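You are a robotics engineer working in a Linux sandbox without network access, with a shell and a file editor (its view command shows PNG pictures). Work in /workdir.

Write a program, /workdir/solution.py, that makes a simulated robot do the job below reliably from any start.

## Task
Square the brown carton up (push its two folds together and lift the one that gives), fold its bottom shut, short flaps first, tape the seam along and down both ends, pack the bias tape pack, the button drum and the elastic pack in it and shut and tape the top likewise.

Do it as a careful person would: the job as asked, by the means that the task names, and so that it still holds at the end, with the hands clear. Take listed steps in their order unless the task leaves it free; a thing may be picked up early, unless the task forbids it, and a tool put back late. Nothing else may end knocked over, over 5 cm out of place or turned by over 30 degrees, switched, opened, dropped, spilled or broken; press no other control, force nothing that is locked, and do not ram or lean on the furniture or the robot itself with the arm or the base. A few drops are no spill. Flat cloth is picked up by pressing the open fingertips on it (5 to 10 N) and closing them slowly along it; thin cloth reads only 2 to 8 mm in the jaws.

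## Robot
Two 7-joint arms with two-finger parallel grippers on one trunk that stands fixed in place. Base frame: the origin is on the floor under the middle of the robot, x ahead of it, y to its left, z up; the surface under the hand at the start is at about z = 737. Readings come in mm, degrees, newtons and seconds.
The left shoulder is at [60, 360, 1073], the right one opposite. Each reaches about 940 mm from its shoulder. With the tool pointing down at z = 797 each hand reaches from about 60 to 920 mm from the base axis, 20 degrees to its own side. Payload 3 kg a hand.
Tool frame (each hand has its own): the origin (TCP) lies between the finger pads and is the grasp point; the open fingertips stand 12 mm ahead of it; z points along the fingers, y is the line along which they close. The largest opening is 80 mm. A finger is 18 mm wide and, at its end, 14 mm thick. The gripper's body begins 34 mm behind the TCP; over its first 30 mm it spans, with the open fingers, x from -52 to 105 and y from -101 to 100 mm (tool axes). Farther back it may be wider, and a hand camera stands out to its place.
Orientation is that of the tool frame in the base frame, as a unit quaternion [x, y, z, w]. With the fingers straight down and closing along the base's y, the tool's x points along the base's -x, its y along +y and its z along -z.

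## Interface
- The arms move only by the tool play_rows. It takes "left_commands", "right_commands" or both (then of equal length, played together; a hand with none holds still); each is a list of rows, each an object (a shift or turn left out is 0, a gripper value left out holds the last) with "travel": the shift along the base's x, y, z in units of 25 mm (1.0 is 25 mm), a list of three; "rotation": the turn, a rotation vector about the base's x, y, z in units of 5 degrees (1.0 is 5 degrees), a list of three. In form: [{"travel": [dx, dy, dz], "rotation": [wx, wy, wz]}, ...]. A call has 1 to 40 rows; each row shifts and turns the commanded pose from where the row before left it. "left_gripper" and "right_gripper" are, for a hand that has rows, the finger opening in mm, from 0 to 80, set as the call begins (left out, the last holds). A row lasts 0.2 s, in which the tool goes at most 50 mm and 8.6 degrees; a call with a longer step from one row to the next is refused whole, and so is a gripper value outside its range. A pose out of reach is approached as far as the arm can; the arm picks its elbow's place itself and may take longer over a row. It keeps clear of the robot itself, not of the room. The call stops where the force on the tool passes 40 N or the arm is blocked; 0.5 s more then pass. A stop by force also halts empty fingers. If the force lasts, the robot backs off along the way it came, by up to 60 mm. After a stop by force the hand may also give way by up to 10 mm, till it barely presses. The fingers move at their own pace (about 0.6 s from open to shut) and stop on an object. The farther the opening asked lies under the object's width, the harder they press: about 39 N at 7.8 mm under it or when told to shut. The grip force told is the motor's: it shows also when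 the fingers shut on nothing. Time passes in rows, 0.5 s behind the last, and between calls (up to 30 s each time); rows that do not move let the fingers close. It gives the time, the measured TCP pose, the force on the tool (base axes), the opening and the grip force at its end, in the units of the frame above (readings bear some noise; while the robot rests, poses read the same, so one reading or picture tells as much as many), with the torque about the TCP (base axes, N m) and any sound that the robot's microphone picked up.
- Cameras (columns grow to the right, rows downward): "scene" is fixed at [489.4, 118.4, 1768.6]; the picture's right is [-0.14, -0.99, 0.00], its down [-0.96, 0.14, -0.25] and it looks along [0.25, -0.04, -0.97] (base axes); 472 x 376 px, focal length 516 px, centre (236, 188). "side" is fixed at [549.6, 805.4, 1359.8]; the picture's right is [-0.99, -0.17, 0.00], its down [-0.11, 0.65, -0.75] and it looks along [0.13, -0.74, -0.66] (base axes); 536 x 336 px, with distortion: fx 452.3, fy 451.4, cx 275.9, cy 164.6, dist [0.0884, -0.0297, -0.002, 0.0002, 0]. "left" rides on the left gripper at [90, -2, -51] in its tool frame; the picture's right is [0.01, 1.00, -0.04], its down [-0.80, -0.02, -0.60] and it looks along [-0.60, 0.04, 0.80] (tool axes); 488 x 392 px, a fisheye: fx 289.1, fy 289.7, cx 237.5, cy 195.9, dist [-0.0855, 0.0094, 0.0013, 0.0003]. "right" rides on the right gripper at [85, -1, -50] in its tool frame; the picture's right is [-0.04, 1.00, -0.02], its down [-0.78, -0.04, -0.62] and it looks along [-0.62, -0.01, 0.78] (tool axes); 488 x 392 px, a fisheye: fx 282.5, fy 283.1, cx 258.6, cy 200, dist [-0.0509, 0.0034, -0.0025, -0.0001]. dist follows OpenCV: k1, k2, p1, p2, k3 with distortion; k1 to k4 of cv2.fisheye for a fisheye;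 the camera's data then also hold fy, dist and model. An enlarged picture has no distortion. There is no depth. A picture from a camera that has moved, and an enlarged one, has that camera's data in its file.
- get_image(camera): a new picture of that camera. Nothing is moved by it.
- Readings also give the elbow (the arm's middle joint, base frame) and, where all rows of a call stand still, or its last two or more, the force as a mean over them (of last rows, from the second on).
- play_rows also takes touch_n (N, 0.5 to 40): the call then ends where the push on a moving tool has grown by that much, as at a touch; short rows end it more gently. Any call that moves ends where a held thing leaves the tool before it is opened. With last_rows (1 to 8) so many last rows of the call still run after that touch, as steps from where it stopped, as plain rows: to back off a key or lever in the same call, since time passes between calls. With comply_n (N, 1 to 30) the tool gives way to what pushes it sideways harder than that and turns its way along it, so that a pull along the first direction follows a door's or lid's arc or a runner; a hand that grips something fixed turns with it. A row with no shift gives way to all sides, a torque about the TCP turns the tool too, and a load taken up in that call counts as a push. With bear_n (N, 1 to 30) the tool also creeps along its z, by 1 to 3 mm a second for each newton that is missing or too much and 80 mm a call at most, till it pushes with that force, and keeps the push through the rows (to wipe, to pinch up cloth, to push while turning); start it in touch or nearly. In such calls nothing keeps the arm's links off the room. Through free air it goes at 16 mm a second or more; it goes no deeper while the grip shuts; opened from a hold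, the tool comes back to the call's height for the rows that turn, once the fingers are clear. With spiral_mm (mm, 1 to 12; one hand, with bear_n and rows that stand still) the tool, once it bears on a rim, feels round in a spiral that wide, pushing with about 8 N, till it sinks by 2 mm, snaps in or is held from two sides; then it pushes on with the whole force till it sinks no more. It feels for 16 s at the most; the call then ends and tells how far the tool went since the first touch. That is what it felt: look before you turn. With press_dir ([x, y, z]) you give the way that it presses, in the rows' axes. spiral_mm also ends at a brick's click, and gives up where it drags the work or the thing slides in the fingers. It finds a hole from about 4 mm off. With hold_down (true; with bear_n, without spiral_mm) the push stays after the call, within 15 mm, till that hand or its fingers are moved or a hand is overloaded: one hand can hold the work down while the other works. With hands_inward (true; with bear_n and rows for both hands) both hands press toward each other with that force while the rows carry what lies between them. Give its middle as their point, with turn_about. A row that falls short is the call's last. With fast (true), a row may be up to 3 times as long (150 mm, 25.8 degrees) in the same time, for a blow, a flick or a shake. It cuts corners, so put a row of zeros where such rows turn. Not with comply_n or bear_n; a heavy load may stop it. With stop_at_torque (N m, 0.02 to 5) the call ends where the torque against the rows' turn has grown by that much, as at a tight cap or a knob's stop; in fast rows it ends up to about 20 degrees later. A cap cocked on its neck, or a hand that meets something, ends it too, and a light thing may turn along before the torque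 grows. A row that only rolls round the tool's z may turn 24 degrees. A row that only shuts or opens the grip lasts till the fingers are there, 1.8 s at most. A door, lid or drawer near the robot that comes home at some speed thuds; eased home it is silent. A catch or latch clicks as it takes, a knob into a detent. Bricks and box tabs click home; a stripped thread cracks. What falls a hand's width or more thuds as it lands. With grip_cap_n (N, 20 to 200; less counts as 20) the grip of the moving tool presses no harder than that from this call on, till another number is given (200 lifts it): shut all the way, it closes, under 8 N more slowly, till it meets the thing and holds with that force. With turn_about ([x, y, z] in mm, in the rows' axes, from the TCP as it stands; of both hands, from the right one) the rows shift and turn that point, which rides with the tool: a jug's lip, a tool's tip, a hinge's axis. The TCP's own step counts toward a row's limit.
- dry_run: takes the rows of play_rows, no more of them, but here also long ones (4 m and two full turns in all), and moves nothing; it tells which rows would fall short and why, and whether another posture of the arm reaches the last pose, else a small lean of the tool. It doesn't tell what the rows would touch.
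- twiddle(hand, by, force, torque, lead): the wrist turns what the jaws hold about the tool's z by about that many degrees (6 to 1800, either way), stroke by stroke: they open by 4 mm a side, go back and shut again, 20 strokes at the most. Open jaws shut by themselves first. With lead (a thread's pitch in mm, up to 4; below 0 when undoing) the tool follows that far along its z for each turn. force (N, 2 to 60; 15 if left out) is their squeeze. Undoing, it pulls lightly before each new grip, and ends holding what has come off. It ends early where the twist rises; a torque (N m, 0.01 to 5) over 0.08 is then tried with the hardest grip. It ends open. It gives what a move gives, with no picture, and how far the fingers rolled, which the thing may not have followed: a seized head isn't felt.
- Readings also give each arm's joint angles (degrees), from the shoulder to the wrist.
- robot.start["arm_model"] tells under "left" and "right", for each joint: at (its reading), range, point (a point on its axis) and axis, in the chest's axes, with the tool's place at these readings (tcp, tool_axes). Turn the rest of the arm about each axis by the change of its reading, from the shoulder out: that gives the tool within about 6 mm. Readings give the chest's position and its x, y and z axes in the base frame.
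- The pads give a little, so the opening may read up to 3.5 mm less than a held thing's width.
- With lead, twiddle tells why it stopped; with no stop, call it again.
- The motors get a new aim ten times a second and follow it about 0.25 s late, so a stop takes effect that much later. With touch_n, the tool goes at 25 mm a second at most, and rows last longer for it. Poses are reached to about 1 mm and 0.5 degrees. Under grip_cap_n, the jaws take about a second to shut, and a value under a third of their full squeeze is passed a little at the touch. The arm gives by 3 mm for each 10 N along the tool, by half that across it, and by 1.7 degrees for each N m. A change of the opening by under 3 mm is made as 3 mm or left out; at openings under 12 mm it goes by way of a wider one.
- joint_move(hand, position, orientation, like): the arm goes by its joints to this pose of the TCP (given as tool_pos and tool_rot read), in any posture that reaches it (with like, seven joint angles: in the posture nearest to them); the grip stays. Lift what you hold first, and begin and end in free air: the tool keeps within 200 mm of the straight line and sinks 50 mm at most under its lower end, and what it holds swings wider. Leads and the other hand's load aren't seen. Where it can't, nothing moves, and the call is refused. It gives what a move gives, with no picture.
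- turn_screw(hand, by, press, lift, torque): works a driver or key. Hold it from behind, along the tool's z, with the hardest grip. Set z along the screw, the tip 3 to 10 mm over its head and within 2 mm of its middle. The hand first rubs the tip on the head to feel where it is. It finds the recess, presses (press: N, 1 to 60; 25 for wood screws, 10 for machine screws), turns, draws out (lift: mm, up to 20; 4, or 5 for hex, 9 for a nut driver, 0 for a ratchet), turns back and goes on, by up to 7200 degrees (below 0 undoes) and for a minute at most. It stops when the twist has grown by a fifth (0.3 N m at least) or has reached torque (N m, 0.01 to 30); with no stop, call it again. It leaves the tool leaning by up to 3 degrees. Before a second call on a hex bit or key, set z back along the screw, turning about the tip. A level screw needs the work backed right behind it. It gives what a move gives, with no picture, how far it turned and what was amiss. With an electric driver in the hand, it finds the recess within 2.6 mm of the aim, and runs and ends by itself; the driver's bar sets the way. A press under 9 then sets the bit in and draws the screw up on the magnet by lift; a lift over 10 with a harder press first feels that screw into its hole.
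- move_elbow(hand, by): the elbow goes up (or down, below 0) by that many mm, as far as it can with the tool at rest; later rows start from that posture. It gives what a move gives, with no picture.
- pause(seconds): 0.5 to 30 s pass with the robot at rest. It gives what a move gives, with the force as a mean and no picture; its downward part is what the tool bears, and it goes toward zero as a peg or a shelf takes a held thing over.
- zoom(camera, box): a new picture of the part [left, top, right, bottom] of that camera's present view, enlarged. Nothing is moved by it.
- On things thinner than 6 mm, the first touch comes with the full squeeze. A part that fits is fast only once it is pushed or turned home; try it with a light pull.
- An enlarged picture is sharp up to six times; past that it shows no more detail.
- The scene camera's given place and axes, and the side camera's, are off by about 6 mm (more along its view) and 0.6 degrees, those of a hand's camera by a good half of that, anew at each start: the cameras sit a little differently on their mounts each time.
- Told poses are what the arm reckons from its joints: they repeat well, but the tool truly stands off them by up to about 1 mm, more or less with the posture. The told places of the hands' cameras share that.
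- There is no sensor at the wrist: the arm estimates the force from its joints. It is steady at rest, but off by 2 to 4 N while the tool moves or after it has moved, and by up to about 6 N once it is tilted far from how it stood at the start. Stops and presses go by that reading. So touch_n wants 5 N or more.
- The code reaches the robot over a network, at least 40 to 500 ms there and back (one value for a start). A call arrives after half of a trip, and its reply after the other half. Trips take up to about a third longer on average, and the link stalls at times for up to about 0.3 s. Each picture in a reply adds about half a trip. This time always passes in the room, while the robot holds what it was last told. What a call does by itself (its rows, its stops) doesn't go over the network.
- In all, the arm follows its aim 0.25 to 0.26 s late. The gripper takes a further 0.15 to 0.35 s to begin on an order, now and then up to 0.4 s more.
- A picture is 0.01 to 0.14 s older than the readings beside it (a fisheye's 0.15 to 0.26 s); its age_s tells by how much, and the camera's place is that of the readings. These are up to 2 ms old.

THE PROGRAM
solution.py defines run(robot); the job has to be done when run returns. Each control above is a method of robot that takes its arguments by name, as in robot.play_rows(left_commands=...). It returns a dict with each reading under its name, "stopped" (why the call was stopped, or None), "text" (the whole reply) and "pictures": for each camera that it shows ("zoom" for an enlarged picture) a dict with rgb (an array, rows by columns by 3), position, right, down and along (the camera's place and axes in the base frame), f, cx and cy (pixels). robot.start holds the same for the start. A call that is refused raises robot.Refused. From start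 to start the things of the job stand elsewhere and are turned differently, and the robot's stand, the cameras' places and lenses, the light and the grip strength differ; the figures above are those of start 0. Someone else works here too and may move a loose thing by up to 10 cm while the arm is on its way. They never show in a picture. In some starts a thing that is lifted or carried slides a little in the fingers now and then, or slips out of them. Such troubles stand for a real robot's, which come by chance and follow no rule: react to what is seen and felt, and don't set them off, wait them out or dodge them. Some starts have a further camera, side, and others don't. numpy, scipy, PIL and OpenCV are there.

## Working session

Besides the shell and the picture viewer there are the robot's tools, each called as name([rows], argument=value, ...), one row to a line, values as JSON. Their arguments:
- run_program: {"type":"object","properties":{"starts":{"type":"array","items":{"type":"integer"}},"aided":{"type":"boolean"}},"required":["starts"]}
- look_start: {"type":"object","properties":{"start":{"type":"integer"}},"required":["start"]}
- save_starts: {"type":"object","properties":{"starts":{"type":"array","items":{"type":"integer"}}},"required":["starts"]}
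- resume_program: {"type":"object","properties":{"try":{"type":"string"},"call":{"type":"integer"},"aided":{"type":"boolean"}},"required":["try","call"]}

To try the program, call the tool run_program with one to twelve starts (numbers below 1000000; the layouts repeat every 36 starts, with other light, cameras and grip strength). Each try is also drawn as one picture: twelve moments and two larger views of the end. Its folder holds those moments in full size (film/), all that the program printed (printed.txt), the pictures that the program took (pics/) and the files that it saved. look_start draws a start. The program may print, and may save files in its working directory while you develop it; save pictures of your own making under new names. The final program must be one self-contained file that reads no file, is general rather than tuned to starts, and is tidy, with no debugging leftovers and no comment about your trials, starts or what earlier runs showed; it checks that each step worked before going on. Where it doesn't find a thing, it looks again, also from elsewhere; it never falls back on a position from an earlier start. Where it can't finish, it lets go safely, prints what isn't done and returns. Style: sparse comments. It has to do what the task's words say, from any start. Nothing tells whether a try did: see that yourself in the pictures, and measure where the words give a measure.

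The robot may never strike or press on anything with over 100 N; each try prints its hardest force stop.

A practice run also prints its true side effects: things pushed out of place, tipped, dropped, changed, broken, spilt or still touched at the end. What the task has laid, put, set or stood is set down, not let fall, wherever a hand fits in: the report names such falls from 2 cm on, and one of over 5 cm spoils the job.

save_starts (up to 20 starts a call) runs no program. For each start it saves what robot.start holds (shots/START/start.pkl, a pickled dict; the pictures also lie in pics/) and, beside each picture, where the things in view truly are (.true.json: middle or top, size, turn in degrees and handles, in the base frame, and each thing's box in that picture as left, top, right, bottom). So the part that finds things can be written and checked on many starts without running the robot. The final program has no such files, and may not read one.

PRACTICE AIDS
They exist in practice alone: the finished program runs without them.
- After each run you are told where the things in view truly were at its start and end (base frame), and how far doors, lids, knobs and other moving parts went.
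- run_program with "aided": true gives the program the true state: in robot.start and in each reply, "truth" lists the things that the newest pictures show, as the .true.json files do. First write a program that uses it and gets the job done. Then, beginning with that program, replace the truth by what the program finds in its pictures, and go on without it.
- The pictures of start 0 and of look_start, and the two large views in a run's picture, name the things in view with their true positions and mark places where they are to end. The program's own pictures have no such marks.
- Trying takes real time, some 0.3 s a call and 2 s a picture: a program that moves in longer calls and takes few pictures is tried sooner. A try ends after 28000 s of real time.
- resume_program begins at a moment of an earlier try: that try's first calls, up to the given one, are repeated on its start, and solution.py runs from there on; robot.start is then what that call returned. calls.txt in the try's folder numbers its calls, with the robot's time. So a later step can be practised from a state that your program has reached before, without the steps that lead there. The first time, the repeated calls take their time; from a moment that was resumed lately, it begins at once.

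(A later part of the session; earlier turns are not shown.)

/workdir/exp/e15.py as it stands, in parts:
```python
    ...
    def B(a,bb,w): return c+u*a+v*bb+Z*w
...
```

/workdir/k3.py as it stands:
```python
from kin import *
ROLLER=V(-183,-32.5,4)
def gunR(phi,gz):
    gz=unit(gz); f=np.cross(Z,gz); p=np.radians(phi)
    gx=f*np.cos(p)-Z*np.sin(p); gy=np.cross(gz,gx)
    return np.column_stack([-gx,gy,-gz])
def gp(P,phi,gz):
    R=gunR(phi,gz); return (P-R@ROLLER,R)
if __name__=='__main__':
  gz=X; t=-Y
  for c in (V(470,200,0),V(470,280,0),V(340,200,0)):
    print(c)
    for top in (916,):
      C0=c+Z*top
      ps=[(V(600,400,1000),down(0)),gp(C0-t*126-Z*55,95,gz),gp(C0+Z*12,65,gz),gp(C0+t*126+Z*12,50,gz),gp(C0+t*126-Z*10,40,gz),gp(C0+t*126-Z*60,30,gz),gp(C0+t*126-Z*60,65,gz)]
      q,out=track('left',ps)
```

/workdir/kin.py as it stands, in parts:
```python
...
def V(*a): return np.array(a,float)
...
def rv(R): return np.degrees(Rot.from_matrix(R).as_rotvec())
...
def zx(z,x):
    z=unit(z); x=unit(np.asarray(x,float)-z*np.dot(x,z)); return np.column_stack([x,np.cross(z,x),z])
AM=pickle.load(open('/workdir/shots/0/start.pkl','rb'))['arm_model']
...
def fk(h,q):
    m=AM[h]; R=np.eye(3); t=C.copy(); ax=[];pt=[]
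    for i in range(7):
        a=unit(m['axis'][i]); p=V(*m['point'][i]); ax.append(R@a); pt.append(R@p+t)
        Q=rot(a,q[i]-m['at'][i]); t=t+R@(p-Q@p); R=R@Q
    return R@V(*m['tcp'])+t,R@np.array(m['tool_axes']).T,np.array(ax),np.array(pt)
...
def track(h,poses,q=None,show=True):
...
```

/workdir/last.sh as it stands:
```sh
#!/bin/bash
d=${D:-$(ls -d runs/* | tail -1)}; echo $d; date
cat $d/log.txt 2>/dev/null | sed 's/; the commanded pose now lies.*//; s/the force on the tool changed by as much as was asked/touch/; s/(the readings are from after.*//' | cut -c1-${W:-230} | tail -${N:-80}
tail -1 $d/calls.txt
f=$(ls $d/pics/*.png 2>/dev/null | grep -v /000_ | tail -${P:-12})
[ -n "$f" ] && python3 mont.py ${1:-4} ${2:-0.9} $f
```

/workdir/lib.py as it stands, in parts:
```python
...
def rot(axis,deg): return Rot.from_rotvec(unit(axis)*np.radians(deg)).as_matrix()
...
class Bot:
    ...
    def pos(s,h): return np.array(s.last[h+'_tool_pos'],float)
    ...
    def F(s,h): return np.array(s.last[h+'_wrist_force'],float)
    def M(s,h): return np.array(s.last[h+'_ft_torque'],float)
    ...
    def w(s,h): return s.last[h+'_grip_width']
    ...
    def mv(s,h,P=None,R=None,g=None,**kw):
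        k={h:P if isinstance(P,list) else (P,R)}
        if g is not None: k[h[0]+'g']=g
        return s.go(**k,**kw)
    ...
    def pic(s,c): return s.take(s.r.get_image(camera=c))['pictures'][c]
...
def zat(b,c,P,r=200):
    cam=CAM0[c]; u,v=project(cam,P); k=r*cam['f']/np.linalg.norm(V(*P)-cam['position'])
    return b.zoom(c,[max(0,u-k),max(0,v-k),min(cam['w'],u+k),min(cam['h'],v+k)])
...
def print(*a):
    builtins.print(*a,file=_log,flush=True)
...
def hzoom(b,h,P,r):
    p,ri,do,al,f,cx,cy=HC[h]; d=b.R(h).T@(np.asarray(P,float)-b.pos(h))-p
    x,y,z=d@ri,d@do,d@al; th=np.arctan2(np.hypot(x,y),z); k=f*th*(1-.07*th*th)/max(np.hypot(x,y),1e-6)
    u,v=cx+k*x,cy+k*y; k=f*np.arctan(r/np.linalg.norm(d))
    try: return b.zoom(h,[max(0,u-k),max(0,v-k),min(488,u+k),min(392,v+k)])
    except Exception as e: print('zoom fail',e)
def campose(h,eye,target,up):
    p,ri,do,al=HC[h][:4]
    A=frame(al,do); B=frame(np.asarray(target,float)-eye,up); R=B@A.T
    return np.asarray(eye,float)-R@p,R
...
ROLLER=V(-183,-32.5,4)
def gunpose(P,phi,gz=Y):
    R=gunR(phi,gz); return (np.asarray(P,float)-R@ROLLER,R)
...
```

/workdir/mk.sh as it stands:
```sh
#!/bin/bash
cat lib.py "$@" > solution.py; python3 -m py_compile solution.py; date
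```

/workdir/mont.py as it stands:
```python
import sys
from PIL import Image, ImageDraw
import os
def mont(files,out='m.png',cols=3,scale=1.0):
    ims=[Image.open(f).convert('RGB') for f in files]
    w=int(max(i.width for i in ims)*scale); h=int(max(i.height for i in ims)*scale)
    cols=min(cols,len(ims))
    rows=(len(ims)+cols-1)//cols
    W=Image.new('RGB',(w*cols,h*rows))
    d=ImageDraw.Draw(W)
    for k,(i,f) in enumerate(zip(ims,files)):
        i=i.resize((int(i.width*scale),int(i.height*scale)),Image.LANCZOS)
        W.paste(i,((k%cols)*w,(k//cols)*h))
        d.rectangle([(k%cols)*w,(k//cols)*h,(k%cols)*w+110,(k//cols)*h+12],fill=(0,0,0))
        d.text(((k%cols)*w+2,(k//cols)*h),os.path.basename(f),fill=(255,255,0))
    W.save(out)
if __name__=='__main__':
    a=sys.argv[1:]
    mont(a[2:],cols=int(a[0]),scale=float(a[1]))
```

```bash
cd /workdir && P=3 ./last.sh 3 1
```

```text
runs/022_start0
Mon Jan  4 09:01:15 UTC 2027
hold t172 L 463,447,1038 F 3.0,-1.0,-5.9 R 460,214,930 F 4.7,-1.0,21.1 W90 B[90 90 90 90] T[-0 0 ? -0] c 386,241,864 y-86 t90
near roller [-136.2   -0.8  -50.6] F [ 5.   2.2 -7.2] M0.16 FR [ 1.6  3.2 23. ] 21.9
(-120, -50, 105) roller [-126.3   -1.3  -52.5] F [-3.1  2.9 -7.4] M0.79 FR [ 1.5  3.2 23. ] 21.9
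   >> heard: rip
(-120, -20, 105) roller [-126.1   -1.3  -22.8] F [-0.6  2.6 -9. ] M0.82 FR [ 1.7  3.3 23.1] 21.9
   >> heard: rip
(-120, 3, 105) roller [-126.    -1.8    0.5] F [-2.   4.5 -8.4] M0.84 FR [ 1.7  3.4 23.1] 21.9
(-119, 12, 105) roller [-119.6   -1.5   11.9] F [ 0.5  3.  -5. ] M0.25 FR [ 1.2  3.5 22.8] 21.9
(-114, 18, 105) roller [-114.4   -1.7   17.7] F [  2.5   2.3 -10.1] M0.17 FR [ 1.3  3.5 22.9] 21.9
   >> heard: rip
(-100, 18, 105) roller [-99.3  -1.7  18.7] F [ 1.2  3.4 -4.1] M-0.09 FR [ 1.1  3.6 23. ] 21.9
   >> heard: rip
(-95, 14, 105) roller [-91.5  -2.   18.6] F [-0.6  0.5  3.7] M-0.47 FR [ 0.8  3.8 22.6] 21.9
   >> heard: rip
(-70, 13, 105) roller [-66.3  -2.2  18.6] F [-0.3  3.3  5.2] M-0.66 FR [ 1.1  3.8 22.7] 21.9
   >> heard: rip
(-50, 13, 105) roller [-46.3  -2.3  18.4] F [-1.1  3.   5.4] M-0.60 FR [ 0.8  3.8 22.7] 21.9
off t190 L 458,375,1094 F 2.0,1.3,7.5 R 457,214,947 F 3.1,-0.2,-1.1 W90 B[90 90 90 90] T[-0 0 ? -0] c 386,241,864 y-86 t90
side t196 L 457,375,1094 F 2.3,-2.9,3.1 R 406,223,930 F 1.1,-8.0,32.7 W90 B[90 90 90 90] T[-0 0 ? 0] c 386,241,864 y-86 t90
   >> heard: rip
(-10, 13, 105) roller [-5.5 -2.8 18.2] F [0.1 2.2 4.6] M-0.69 FR [ 7.4  2.  32.7] 22.2
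   >> heard: rip, rip
(40, 13, 100) roller [44.5 -1.7 17.9] F [-0.3  0.7  5.8] M-0.62 FR [ 7.8  2.1 32.7] 22.2
   >> heard: rip
(80, 13, 90) roller [82.5 -3.2 18.5] F [-0.3  3.   9.9] M-0.19 FR [ 7.5  1.7 32.5] 22.2
   >> heard: rip
(108, 14, 80) roller [107.1  -2.   18.7] F [0.2 4.1 9.9] M0.35 FR [ 7.6  1.7 32.6] 21.9
   >> the left upper arm leant on something, up to 57 N | hardest press of base, trunk or arm so far: 54 N | stopped in row 9 (right hand): the force on the tool passed its limit at 61 N 
(108, 14, 60) roller [113.9  -2.8  18.9] F [ 3.1  3.7 -7.6] M-0.08 FR [-1.9  0.6 14.7] 21.9
   >> the left upper arm leant on something, up to 29 N | hardest press of base, trunk or arm so far: 54 N | stopped in row 11 (left hand): the arm was blocked (arm near the other arm); the commanded pose is now the measured one
(110, 15, 38) roller [102.4   0.9  18.4] F [ 3.5  2.4 -6.1] M-0.00 FR [0.5 2.1 0.8] 21.9
   >> hardest press of base, trunk or arm so far: 54 N
(118, 12, 38) roller [118.6  -0.8  11.2] F [ 2.6  2.5 -2.4] M-0.11 FR [0.7 2.6 0.7] 21.9
   >> hardest press of base, trunk or arm so far: 54 N
(121, 4, 38) roller [121.1   0.3   2.8] F [ 1.5  2.9 -5.4] M-0.09 FR [0.6 2.3 0.8] 21.9
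   >> hardest press of base, trunk or arm so far: 54 N
(120, -10, 36) roller [119.7   0.7 -10.6] F [ 1.9  2.8 -5.6] M-0.06 FR [ 0.8  1.9 -0.1] 21.9
   >> hardest press of base, trunk or arm so far: 54 N
(120, -30, 34) roller [120.    0.4 -30.2] F [ 4.2  3.6 -5.9] M-0.10 FR [ 1.   1.3 -0.4] 21.9
   >> hardest press of base, trunk or arm so far: 54 N
(120, -50, 34) roller [120.   1. -51.] F [ 1.9  2.2 -5.9] M-0.13 FR [1.6 0.8 0.1] 21.9
 t221 L 484,-6,989 F 2.3,-1.8,-5.9 R 407,223,931 F 0.9,-1.5,0.1 W90 B[90 90 90 90] T[? 0 0 1] c 387,249,864 y-86 t90
[  0.7  67.6  44.6  62.4  23.8 128.3 114.4] [101.7  33.8 -42.2 110.8 -19.8  27.8  80.4]
154 221.1 s get_image
```

View /workdir/m.png

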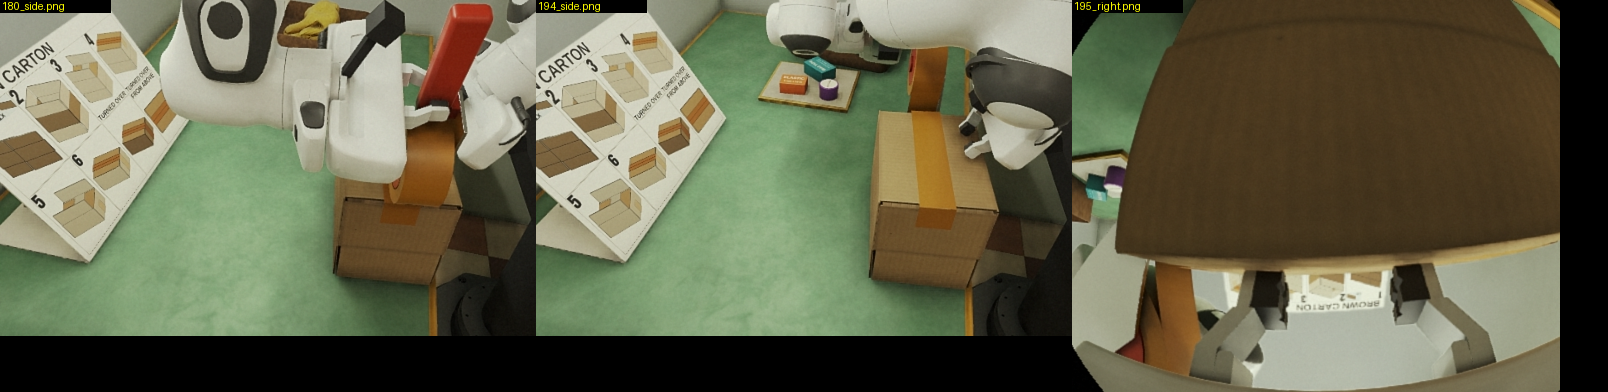

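View /workdir/runs/022_start0/film.png

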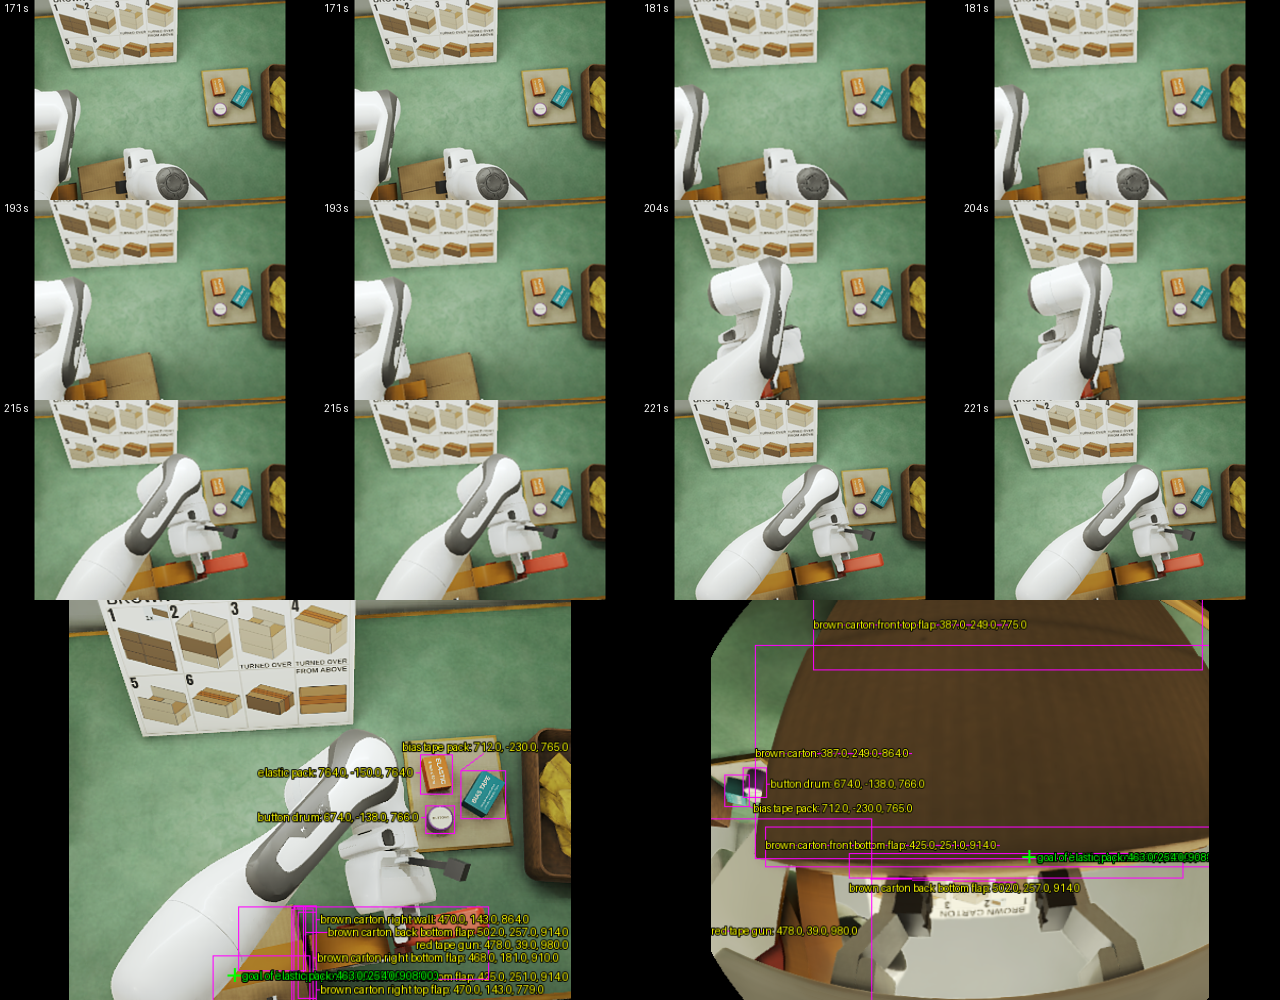

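```bash
cd /workdir && tail -16 runs/022_start0/q.txt; ls runs/022_start0/film; cat runs/020_start0/q.txt | tail -22 | cut -c1-150
```

```text
189.1 [ 457.  375. 1095.] [  9.  31. -14.  90.   1. 150. -23.] [460. 214. 930.] [ 30.  31.  26. 108.   7.  24. -45.]
190.0 [ 458.  375. 1094.] [  9.  31. -14.  90.   1. 150. -23.] [457. 214. 947.] [ 29.  29.  27. 108.   7.  26. -44.]
192.8 [ 458.  375. 1094.] [  9.  31. -14.  90.   1. 150. -23.] [396. 152. 964.] [112.  21. -53. 125. -30.  26.  84.]
194.2 [ 457.  375. 1094.] [  9.  31. -14.  90.   1. 150. -23.] [406. 222. 936.] [102.  33. -42. 111. -20.  28.  80.]
196.0 [ 457.  375. 1094.] [  9.  31. -14.  90.   1. 150. -23.] [406. 223. 930.] [101.  34. -42. 111. -20.  27.  80.]
198.1 [ 460.  335. 1094.] [ 12.  32. -14.  89.   7. 151. -18.] [407. 223. 930.] [101.  34. -42. 111. -20.  27.  80.]
200.8 [ 464.  271. 1101.] [ 18.  33. -16.  86.  17. 152.  -5.] [407. 223. 930.] [101.  34. -42. 111. -20.  27.  80.]
203.6 [ 468.  200. 1111.] [ 26.  36. -21.  82.  30. 154.  14.] [407. 223. 930.] [101.  34. -42. 111. -20.  27.  80.]
206.2 [ 472.  139. 1115.] [ 31.  39. -23.  77.  41. 156.  33.] [407. 223. 930.] [101.  34. -42. 111. -20.  27.  80.]
208.8 [ 476.   86. 1109.] [ 32.  43. -20.  72.  50. 154.  57.] [406. 221. 931.] [102.  34. -42. 111. -20.  28.  80.]
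212.7 [ 482.   24. 1070.] [ 10.  51.  21.  67.  41. 138. 102.] [407. 223. 931.] [102.  34. -42. 111. -20.  28.  80.]
214.6 [ 482.    5. 1060.] [  6.  56.  31.  65.  37. 134. 108.] [407. 223. 931.] [102.  34. -42. 111. -20.  28.  80.]
216.0 [ 483.    3. 1052.] [  5.  57.  33.  64.  36. 134. 108.] [407. 223. 931.] [102.  34. -42. 111. -20.  28.  80.]
217.6 [ 483.   -1. 1034.] [  4.  60.  36.  64.  32. 132. 111.] [407. 223. 931.] [102.  34. -42. 111. -20.  28.  80.]
219.4 [ 483.   -6. 1010.] [  2.  64.  41.  63.  28. 130. 114.] [407. 223. 931.] [102.  34. -42. 111. -20.  28.  80.]
220.9 [484.  -6. 989.] [  1.  68.  45.  62.  24. 128. 114.] [407. 223. 931.] [102.  34. -42. 111. -20.  28.  80.]
00_171s.png
01_171s.png
02_181s.png
03_181s.png
04_193s.png
05_193s.png
06_204s.png
07_204s.png
08_215s.png
09_215s.png
10_221s.png
11_221s.png
130.7 [481. 333. 940.] [-27.  21.   2. 134.  67.  99. -42.] [ 464.  124. 1034.] [ 41.  16.  10. 103.  -3.  61.  52.]
133.6 [482. 333. 940.] [-27.  21.   2. 134.  67.  99. -42.] [ 391.  213. 1030.] [ 30.  15.  30. 115.  11.  31. -40.]
134.8 [482. 333. 940.] [-27.  21.   2. 134.  67.  99. -42.] [390. 214. 987.] [ 31.  19.  29. 117.  10.  26. -41.]
135.9 [482. 333. 940.] [-27.  21.   2. 134.  67.  99. -42.] [406. 214. 987.] [ 30.  20.  28. 114.   9.  27. -42.]
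136.9 [482. 334. 940.] [-27.  21.   2. 134.  67.  99. -42.] [420. 214. 986.] [ 30.  22.  28. 112.   9.  28. -42.]
137.9 [482. 334. 940.] [-27.  21.   2. 134.  67.  99. -42.] [434. 214. 983.] [ 29.  24.  28. 111.   9.  29. -43.]
138.9 [482. 334. 940.] [-27.  21.   2. 134.  67.  99. -42.] [448. 214. 975.] [ 29.  26.  27. 109.   8.  28. -44.]
140.0 [481. 334. 940.] [-27.  21.   2. 134.  67.  99. -42.] [459. 214. 962.] [ 29.  28.  27. 108.   8.  28. -45.]
146.5 [482. 334. 941.] [-27.  21.   2. 134.  67.  99. -42.] [459. 214. 961.] [ 29.  28.  27. 108.   8.  28. -45.]
148.5 [480. 381. 938.] [-30.  24.  -1. 130.  62. 103. -42.] [460. 214. 961.] [ 29.  28.  27. 108.   7.  28. -45.]
149.8 [480. 380. 938.] [-30.  24.  -1. 130.  62. 103. -42.] [460. 214. 952.] [ 29.  29.  26. 108.   7.  26. -45.]
150.9 [480. 380. 938.] [-30.  24.  -1. 130.  62. 103. -42.] [460. 214. 941.] [ 29.  30.  26. 108.   7.  25. -45.]
151.9 [480. 380. 938.] [-30.  24.  -1. 130.  62. 103. -42.] [461. 214. 934.] [ 30.  30.  26. 108.   7.  24. -45.]
152.7 [480. 380. 938.] [-30.  24.  -1. 130.  62. 103. -42.] [461. 214. 930.] [ 30.  31.  26. 108.   7.  24. -45.]
154.3 [ 535.  471. 1029.] [-34.  25.  -3. 112.  61. 115. -29.] [461. 214. 930.] [ 30.  31.  26. 108.   7.  24. -45.]
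157.5 [779. 472. 889.] [  2.  44. -14.  81.  12.  56.  -3.] [461. 214. 930.] [ 30.  31.  26. 108.   7.  24. -45.]
159.4 [778. 472. 769.] [  1.  56. -13.  79.  15.  47.  -5.] [461. 214. 930.] [ 30.  31.  26. 108.   7.  24. -45.]
161.6 [778. 472. 769.] [  1.  56. -13.  78.  15.  47.  -5.] [461. 214. 930.] [ 30.  31.  26. 108.   7.  24. -45.]
163.4 [778. 472. 919.] [  2.  42. -15.  80.  12.  60.  -3.] [461. 214. 930.] [ 30.  31.  26. 108.   7.  24. -45.]
166.8 [ 600.  479. 1059.] [  5.   2. -18. 118.   0.  60. -13.] [461. 214. 930.] [ 30.  31.  26. 108.   7.  24. -45.]
170.6 [ 463.  447. 1039.] [  7.  37. -16.  90. -10. 142. -23.] [461. 214. 930.] [ 30.  31.  26. 108.   7.  24. -45.]
```

```bash
cd /workdir && cat >> kin.py <<'EOF'
def cs(d): return np.cos(np.radians(d))
def sn(d): return np.sin(np.radians(d))
def spheres(h,q):
    P,R,ax,pt=fk(h,q); S=[]
    def cap(a,b,r,n=4):
        for t in np.linspace(0,1,n): S.append(np.r_[a+(b-a)*t,r])
    cap(pt[0]-ax[1]*75,pt[0]+ax[1]*75,70,3); cap(pt[0],pt[0]-Z*330,70)
    cap(pt[0],pt[0]+(pt[2]-pt[0])*.8,62,5); cap(pt[3]-ax[3]*60,pt[3]+ax[3]*60,65,3)
    d=ax[4]*np.sign(ax[4]@(pt[4]-pt[3])); cap(pt[4]-d*320,pt[4]-d*200,62,3)
    for s in (-1,1): cap(pt[4]-d*180+s*ax[5]*40,pt[4]+s*ax[5]*80,48,4)
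    cap(pt[4],P-R[:,2]*207,52,2); cap(P-R[:,2]*225,P-R[:,2]*140,48,3)
    for z in (-57,-90): cap(P+R@V(0,-82,z),P+R@V(0,82,z),24,6)
    S.append(np.r_[P+R@V(90,0,-68),25]); S.append(np.r_[P+R@V(-40,0,-65),22]); cap(P,P-R[:,2]*25,18,2)
    return np.array(S)
def gap(A,B): return (np.linalg.norm(A[:,None,:3]-B[None,:,:3],axis=2)-A[:,None,3]-B[None,:,3]).min()
def gunsph(P,R): 
    g=lambda x,y,r:np.r_[P+R@V(-(x+42),y+18,4),r]
    return np.array([g(x,-18,16) for x in range(-140,-20,25)]+[g(38+28*cs(a),8+28*sn(a),31) for a in range(0,360,45)]+[g(120,-40,29)])
def ikp(h,P,R,q7=0,q3=0):
    q=V(10,20,q3,110,0,60,q7); lo,hi=np.array(AM[h]['range']).T
    for _ in range(80):
        p,r,ax,pt=fk(h,q); e=np.r_[(P-p)/300,np.radians(rv(R@r.T))]
        J=np.vstack([np.cross(ax,p-pt).T/300,ax.T]); Ji=J.T@np.linalg.inv(J@J.T+1e-4*np.eye(6))
        g=np.zeros(7); g[2]-=np.radians(q[2]-q3)*.5
        d=np.degrees(Ji@e+(np.eye(7)-Ji@J)@g); d*=min(1,15/max(abs(d).max(),1e-9)); q=np.clip(q+d,lo,hi)
        if abs(d).max()<.05: break
    p,r,_,_=fk(h,q)
    return q,np.linalg.norm(P-p)+5*np.linalg.norm(rv(R@r.T)),np.minimum(q-lo,hi-q).min()
EOF
cat > k4.py <<'EOF'
from kin import *
from k3 import gp
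print('contact',gap(spheres('left',V(32,48,-18,65,55,152,75)),spheres('right',V(102,34,-42,111,-20,28,80))),gap(spheres('left',V(32,43,-20,72,50,154,57)),spheres('right',V(102,34,-42,111,-20,28,80))),gap(spheres('left',V(1,68,45,62,24,128,114)),spheres('right',V(102,34,-42,111,-20,28,80))))
u=-Y;v=X
for c in (V(470,250,0),V(400,170,0)):
 for top in (916,842):
  C0=c+Z*top; L=[]
  ps=[gp(C0-u*126-Z*55,100,v),gp(C0+Z*12,100,v),gp(C0+u*108+Z*12,80,v),gp(C0+u*112+Z*12,45,v),gp(C0+u*126-Z*50,38,v),gp(C0+u*126-Z*50,65,v)]
  q=ikp('left',*ps[0],0,10)[0]
  for p in ps:
    q,o=track('left',[p],q,False); L.append((spheres('left',q),gunsph(*p),q,o[0][1]))
  print(c,top,[round(l[3]) for l in L],L[4][2])
  for A in (20,35,50,70):
   for p in (25,40,55):
    d=(-u*cs(A)+v*sn(A))*cs(p)-Z*sn(p); R=zx(d,-v*cs(A)-u*sn(A)); P=C0+u*80-v*60-d*12+Z*10
    best=[]
    for q3 in (-30,0,30,60):
        q,e,m=ikp('right',P,R,0,q3); S=spheres('right',q)
        best.append('q3=%d m%d g%d'%(q3,m if e<2 else -1,min(gap(S,l[0]) for l in L)))
    print('  ',A,p,'gun %d'%min(gap(S,l[1]) for l in L),*best,sep=' | ')
EOF
python3 k4.py
```

```text
contact -19.668842488543092 2.4449858672311535 -1.8905037559489415
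[470. 250.   0.] 916 [33, 27, 28, 31, 27, 33] [ 27.9  57.9  -3.5  58.9  48.8 144.3  91.6]
   | 20 | 25 | gun 20 | q3=-30 m13 g32 | q3=0 m11 g16 | q3=30 m8 g0 | q3=60 m-1 g60
   | 20 | 40 | gun -9 | q3=-30 m37 g-25 | q3=0 m32 g-11 | q3=30 m6 g41 | q3=60 m5 g37
   | 20 | 55 | gun -14 | q3=-30 m46 g-65 | q3=0 m37 g-50 | q3=30 m30 g13 | q3=60 m26 g19
   | 35 | 25 | gun 62 | q3=-30 m-1 g19 | q3=0 m-1 g25 | q3=30 m-1 g100 | q3=60 m-1 g100
   | 35 | 40 | gun 14 | q3=-30 m7 g-35 | q3=0 m-1 g-33 | q3=30 m1 g49 | q3=60 m-1 g25
   | 35 | 55 | gun -32 | q3=-30 m36 g-27 | q3=0 m27 g2 | q3=30 m24 g2 | q3=60 m-1 g-13
   | 50 | 25 | gun 76 | q3=-30 m-1 g-20 | q3=0 m-1 g33 | q3=30 m-1 g88 | q3=60 m-1 g81
   | 50 | 40 | gun 25 | q3=-30 m-1 g-70 | q3=0 m2 g30 | q3=30 m-1 g30 | q3=60 m-1 g11
   | 50 | 55 | gun -5 | q3=-30 m0 g-18 | q3=0 m-1 g-18 | q3=30 m-1 g-18 | q3=60 m-1 g-18
   | 70 | 25 | gun 84 | q3=-30 m-1 g42 | q3=0 m24 g12 | q3=30 m-1 g26 | q3=60 m-1 g12
   | 70 | 40 | gun 43 | q3=-30 m6 g-1 | q3=0 m-1 g8 | q3=30 m-1 g3 | q3=60 m-1 g-4
   | 70 | 55 | gun 15 | q3=-30 m-1 g-43 | q3=0 m-1 g-43 | q3=30 m-1 g-43 | q3=60 m-1 g-43
[470. 250.   0.] 842 [40, 35, 35, 37, 30, 40] [ 25.6  65.5   1.5  55.8  42.9 139.6  88.9]
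   | 20 | 25 | gun 33 | q3=-30 m8 g30 | q3=0 m7 g8 | q3=30 m-1 g61 | q3=60 m-1 g62
   | 20 | 40 | gun -4 | q3=-30 m25 g-7 | q3=0 m19 g3 | q3=30 m-1 g41 | q3=60 m-1 g43
   | 20 | 55 | gun -14 | q3=-30 m49 g-61 | q3=0 m21 g15 | q3=30 m21 g28 | q3=60 m21 g-41
   | 35 | 25 | gun 82 | q3=-30 m-1 g36 | q3=0 m-1 g23 | q3=30 m-1 g108 | q3=60 m-1 g114
   | 35 | 40 | gun 30 | q3=-30 m0 g-9 | q3=0 m-1 g-12 | q3=30 m-1 g72 | q3=60 m-1 g48
   | 35 | 55 | gun -5 | q3=-30 m39 g-44 | q3=0 m18 g23 | q3=30 m13 g-39 | q3=60 m-1 g-61
   | 50 | 25 | gun 96 | q3=-30 m-1 g2 | q3=0 m-1 g45 | q3=30 m-1 g91 | q3=60 m-1 g88
   | 50 | 40 | gun 42 | q3=-30 m-1 g-56 | q3=0 m-1 g60 | q3=30 m-1 g53 | q3=60 m-1 g35
   | 50 | 55 | gun -12 | q3=-30 m30 g6 | q3=0 m23 g6 | q3=30 m23 g6 | q3=60 m23 g6
   | 70 | 25 | gun 86 | q3=-30 m16 g52 | q3=0 m-1 g72 | q3=30 m-1 g70 | q3=60 m-1 g63
   | 70 | 40 | gun 49 | q3=-30 m17 g27 | q3=0 m-1 g44 | q3=30 m-1 g31 | q3=60 m-1 g18
   | 70 | 55 | gun -14 | q3=-30 m-1 g-10 | q3=0 m-1 g-10 | q3=30 m-1 g-10 | q3=60 m-1 g-10
[400. 170.   0.] 916 [41, 36, 40, 27, 22, 46] [ 29.2  52.3   8.5  70.4  48.4 131.4  96.8]
   | 20 | 25 | gun -15 | q3=-30 m6 g11 | q3=0 m6 g8 | q3=30 m5 g5 | q3=60 m4 g0
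   | 20 | 40 | gun -32 | q3=-30 m19 g41 | q3=0 m17 g39 | q3=30 m13 g29 | q3=60 m4 g3
   | 20 | 55 | gun -14 | q3=-30 m34 g-5 | q3=0 m34 g-6 | q3=30 m31 g-7 | q3=60 m24 g-10
   | 35 | 25 | gun 4 | q3=-30 m-1 g22 | q3=0 m-1 g19 | q3=30 m-1 g17 | q3=60 m-1 g14
   | 35 | 40 | gun -39 | q3=-30 m-1 g34 | q3=0 m-1 g20 | q3=30 m-1 g10 | q3=60 m-1 g1
   | 35 | 55 | gun -8 | q3=-30 m28 g-12 | q3=0 m20 g47 | q3=30 m18 g47 | q3=60 m11 g18
   | 50 | 25 | gun 81 | q3=-30 m-1 g61 | q3=0 m-1 g42 | q3=30 m-1 g42 | q3=60 m-1 g147
   | 50 | 40 | gun 29 | q3=-30 m-1 g64 | q3=0 m-1 g4 | q3=30 m-1 g4 | q3=60 m-1 g97
   | 50 | 55 | gun 5 | q3=-30 m-1 g35 | q3=0 m-1 g38 | q3=30 m25 g45 | q3=60 m-1 g28
   | 70 | 25 | gun 87 | q3=-30 m-1 g84 | q3=0 m12 g65 | q3=30 m-1 g98 | q3=60 m-1 g91
   | 70 | 40 | gun 46 | q3=-30 m0 g51 | q3=0 m-1 g48 | q3=30 m-1 g45 | q3=60 m-1 g42
   | 70 | 55 | gun 16 | q3=-30 m-1 g43 | q3=0 m-1 g39 | q3=30 m-1 g38 | q3=60 m-1 g36
[400. 170.   0.] 842 [49, 44, 46, 32, 26, 51] [ 29.   60.    9.6  67.4  44.3 127.9  92.9]
   | 20 | 25 | gun 30 | q3=-30 m3 g12 | q3=0 m3 g2 | q3=30 m2 g-4 | q3=60 m-1 g69
   | 20 | 40 | gun 19 | q3=-30 m12 g39 | q3=0 m8 g19 | q3=30 m1 g-5 | q3=60 m-1 g53
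   | 20 | 55 | gun -14 | q3=-30 m40 g-8 | q3=0 m33 g-1 | q3=30 m10 g28 | q3=60 m6 g28
   | 35 | 25 | gun 45 | q3=-30 m-1 g32 | q3=0 m-1 g20 | q3=30 m-1 g13 | q3=60 m-1 g80
   | 35 | 40 | gun 51 | q3=-30 m-1 g44 | q3=0 m-1 g23 | q3=30 m-1 g85 | q3=60 m-1 g93
   | 35 | 55 | gun -4 | q3=-30 m21 g-15 | q3=0 m-1 g8 | q3=30 m5 g47 | q3=60 m-1 g52
   | 50 | 25 | gun 100 | q3=-30 m-1 g55 | q3=0 m-1 g49 | q3=30 m-1 g50 | q3=60 m-1 g121
   | 50 | 40 | gun 51 | q3=-30 m-1 g23 | q3=0 m-1 g35 | q3=30 m-1 g95 | q3=60 m-1 g109
   | 50 | 55 | gun 0 | q3=-30 m4 g-22 | q3=0 m8 g45 | q3=30 m0 g45 | q3=60 m-1 g47
   | 70 | 25 | gun 80 | q3=-30 m-1 g15 | q3=0 m-1 g111 | q3=30 m-1 g126 | q3=60 m-1 g112
   | 70 | 40 | gun 50 | q3=-30 m2 g64 | q3=0 m-1 g83 | q3=30 m-1 g94 | q3=60 m-1 g82
   | 70 | 55 | gun -16 | q3=-30 m14 g12 | q3=0 m16 g43 | q3=30 m16 g43 | q3=60 m16 g43
```

```bash
cd /workdir && grep -E " 190\." runs/022_start0/calls.txt; cat > exp/e16.py <<'EOF'
def run(robot):
    b=Bot(robot); c=V(463,246.5,910); u=rot(Z,-86.3)@X; v=np.cross(Z,u)
    def B(a,bb,w): return c+u*a+v*bb+Z*w
    A=np.array([u,v,Z])
    def st(t):
        print(t,'roller',A@(b.pos('left')+b.R('left')@ROLLER-c),'F',A@b.F('left'),'M%.2f'%(b.M('left')@v),b.w('left'),'box',A@(V(*b.T['brown carton']['centre'])-c))
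    def g(a,w,phi): return gunpose(B(a,0,w),phi,v)
    b.mv('right',B(120,-80,90)); b.mv('right',*campose('right',V(250,-120,950),B(114,0,-20),Z)); b.pic('right'); b.pic('side')
    for p in ((-10,13,100),(40,13,95),(80,13,90),(104,14,80),(106,14,60),(110,15,38),(118,12,38),(123,4,38),(123,-10,36),(120,-30,34),(117,-50,34)):
        b.mv('left',*g(*p),step=8,turn=5,still=2); st(p)
    hzoom(b,'right',B(114,0,-10),110); zat(b,'side',B(60,0,0),130)
    for p in ((117,-50,45),(117,-50,55),(117,-50,65),(117,-50,75),(140,-50,75),(170,-30,75)):
        b.mv('left',*g(*p),step=8,turn=5,still=2); st(p); hzoom(b,'right',B(114,0,-10),110)
EOF
./mk.sh exp/e16.py
```

```text
137 190.0 s play_rows
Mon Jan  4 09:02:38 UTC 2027
```

resume_program(try="022_start0", call=137, aided=true)

```text
start 0: the program ran to its end; ended at 230 s after 29 calls; force stops 0; side effects: tape gun is still touched; picture: runs/023_start0/film.png
truly, at the start (base frame, mm): brown carton middle [676.0, 270.0, 739.0], turned -92.0 degrees; bias tape pack middle [707.0, -217.0, 765.0], turned -46.0 degrees; brown carton inside top [631.0, 272.0, 816.0], turned -92.0 degrees; button drum middle [677.0, -121.0, 766.0], turned -99.0 degrees; elastic pack middle [766.0, -140.0, 764.0], turned 176.0 degrees; brown carton left bottom flap middle [592.0, 309.0, 745.0], turned to 0.0 degrees (shut 90.0, open 0.0); brown carton front bottom flap middle [587.0, 274.0, 739.0], turned to 0.0 degrees (shut 90.0, open 0.0); brown carton left wall middle [677.0, 305.0, 745.0], turned to 2.0 degrees (shut 90.0, open 0.0); brown carton back bottom flap middle [581.0, 124.0, 748.0], turned to 0.0 degrees (shut 90.0, open 0.0); brown carton right bottom flap middle [583.0, 89.0, 741.0], turned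 to -0.0 degrees (shut 90.0, open 0.0); brown carton back wall middle [669.0, 120.0, 748.0], turned to 178.0 degrees (shut 90.0, open 0.0); brown carton left top flap middle [762.0, 301.0, 745.0], turned to 0.0 degrees (shut 90.0, open 0.0); brown carton front top flap middle [765.0, 266.0, 739.0], turned to 0.0 degrees (shut 90.0, open 0.0); order board middle [725.0, -175.0, 743.0], turned -99.0 degrees; brown carton right wall middle [668.0, 85.0, 741.0], turned to 2.0 degrees (shut 90.0, open 0.0); small yellow t-shirt middle [645.0, -415.0, 790.0], its own corners (two of the hem, then the upper outer ends) [[634.0, -493.0, 760.0], [640.0, -421.0, 760.0], [752.0, -387.0, 760.0], [559.0, -453.0, 760.0]], the middle of its top edge [685.0, -337.0, 764.0], 20% lying open
truly, at the end (base frame, mm): brown carton middle [384.0, 284.0, 864.0], turned -87.0 degrees; bias tape pack middle [712.0, -230.0, 765.0], turned -41.0 degrees; brown carton inside top [461.0, 288.0, 908.0], turned -87.0 degrees; button drum middle [674.0, -138.0, 766.0], turned -94.0 degrees; elastic pack middle [764.0, -150.0, 764.0], turned -179.0 degrees; red tape gun middle [476.0, 89.0, 1027.0], turned 93.0 degrees; brown carton right bottom flap middle [465.0, 215.0, 910.0], turned to 90.0 degrees (shut 90.0, open 0.0); brown carton right wall middle [467.0, 177.0, 864.0], turned to 90.2 degrees (shut 90.0, open 0.0); brown carton back bottom flap middle [500.0, 291.0, 914.0], turned to 90.3 degrees (shut 90.0, open 0.0); brown carton front bottom flap middle [422.0, 286.0, 914.0], turned to 90.3 degrees (shut 90.0, open 0.0); brown carton right top flap middle [467.0, 177.0, 779.0], turned to 0.1 degrees (shut 90.0, open 0.0); brown carton back wall middle [538.0, 293.0, 864.0], turned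 to 89.8 degrees (shut 90.0, open 0.0); brown carton left bottom flap middle [457.0, 362.0, 910.0], turned to 90.0 degrees (shut 90.0, open 0.0); brown carton back top flap middle [537.0, 293.0, 775.0], turned to 0.9 degrees (shut 90.0, open 0.0); brown carton front top flap middle [385.0, 284.0, 775.0], turned to 0.4 degrees (shut 90.0, open 0.0); brown carton left wall middle [455.0, 400.0, 864.0], turned to 90.2 degrees (shut 90.0, open 0.0)
truly, parts that move: brown carton left bottom flap turns from 90 (shut) to 0 (open) degrees: 0 at the start, 0 to 90 on the way, 90 at the end; brown carton front bottom flap turns from 90 (shut) to 0 (open) degrees: 0 at the start, 0 to 90.3 on the way, 90.3 at the end; brown carton left wall turns from 90 (shut) to 0 (open) degrees: 2 at the start, 2 to 90.2 on the way, 90.2 at the end; brown carton back bottom flap turns from 90 (shut) to 0 (open) degrees: 0 at the start, 0 to 90.3 on the way, 90.3 at the end; brown carton right bottom flap turns from 90 (shut) to 0 (open) degrees: -0 at the start, -0 to 90 on the way, 90 at the end; brown carton back wall turns from 90 (shut) to 0 (open) degrees: 178 at the start, 89.8 to 178 on the way, 89.8 at the end; brown carton left top flap turns from 90 (shut) to 0 (open) degrees: 0 at the start, 0 to 0 on the way, -0 at the end; brown carton front top flap turns from 90 (shut) to 0 (open) degrees: 0 at the start, 0 to 1.1 on the way, 0.4 at the end
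```

```bash
cd /workdir && P=8 ./last.sh 4 .8
```

```text
runs/023_start0
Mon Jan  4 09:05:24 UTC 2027
   >> heard: rip
(-10, 13, 100) roller [-10.1  -0.6  15.3] F [-2.1  2.7 13.7] M-1.00 22.5 box [  0.5 -77.2 -46. ]
   >> heard: rip, rip
(40, 13, 95) roller [40.7 -0.7 15.9] F [-1.3  2.1 15.1] M-0.77 22.5 box [  0.5 -77.2 -46. ]
   >> heard: rip
(80, 13, 90) roller [79.6 -1.3 16.6] F [ 0.5  2.7 18.6] M-0.61 22.8 box [  0.5 -77.2 -46. ]
   >> heard: rip
(104, 14, 80) roller [96.8 -0.9 17.8] F [-0.9  3.  18.6] M0.59 21.9 box [  1.6 -76.3 -46. ]
(106, 14, 60) roller [97.2  0.1 17.5] F [0.9 1.8 8.2] M0.93 21.9 box [  0.6 -76.2 -46. ]
(110, 15, 38) roller [105.5   0.5  17.3] F [ 1.8  4.  -1.8] M0.43 21.9 box [  0.6 -76.2 -46. ]
(118, 12, 38) roller [113.4  -0.3  16. ] F [4.4 2.1 1.5] M0.62 21.9 box [  0.6 -76.2 -46. ]
(123, 4, 38) roller [119.5   1.7   4.2] F [ 3.3  2.8 -6.3] M-0.15 21.9 box [ -6.4 -75.7 -46. ]
(123, -10, 36) roller [119.6   1.6  -8.8] F [ 3.1  3.8 -5.9] M-0.19 21.9 box [ -6.4 -75.7 -46. ]
(120, -30, 34) roller [116.8   1.2 -28.9] F [ 3.2  1.4 -4.9] M-0.05 21.9 box [ -9.5 -76.5 -46. ]
(117, -50, 34) roller [113.6   0.5 -48.9] F [ 3.1  3.  -7.3] M-0.05 21.9 box [-12.5 -76.4 -46. ]
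(117, -50, 45) roller [113.    0.3 -50. ] F [ 3.9  2.9 -7. ] M-0.11 21.9 box [-13.5 -76.3 -46. ]
(117, -50, 55) roller [113.2   0.5 -51.2] F [ 3.5  0.8 -6.3] M-0.05 21.9 box [-15.4 -76.2 -46. ]
(117, -50, 65) roller [111.7   1.1 -52.1] F [ 3.8  2.6 -7.9] M-0.04 21.9 box [-26.5 -76.4 -46. ]
(117, -50, 75) roller [110.9   0.5 -52.8] F [ 4.   2.2 -6.7] M0.02 21.9 box [-42.5 -76.4 -46. ]
(140, -50, 75) roller [135.8   0.1 -53.3] F [ 0.5  3.3 -6.7] M-0.03 21.9 box [-42.5 -76.4 -46. ]
   >> heard: snap
(170, -30, 75) roller [165.4   0.6 -32.9] F [ 1.8  2.3 -7.7] M-0.11 21.9 box [-42.5 -76.4 -46. ]
166 229.6 s zoom
```

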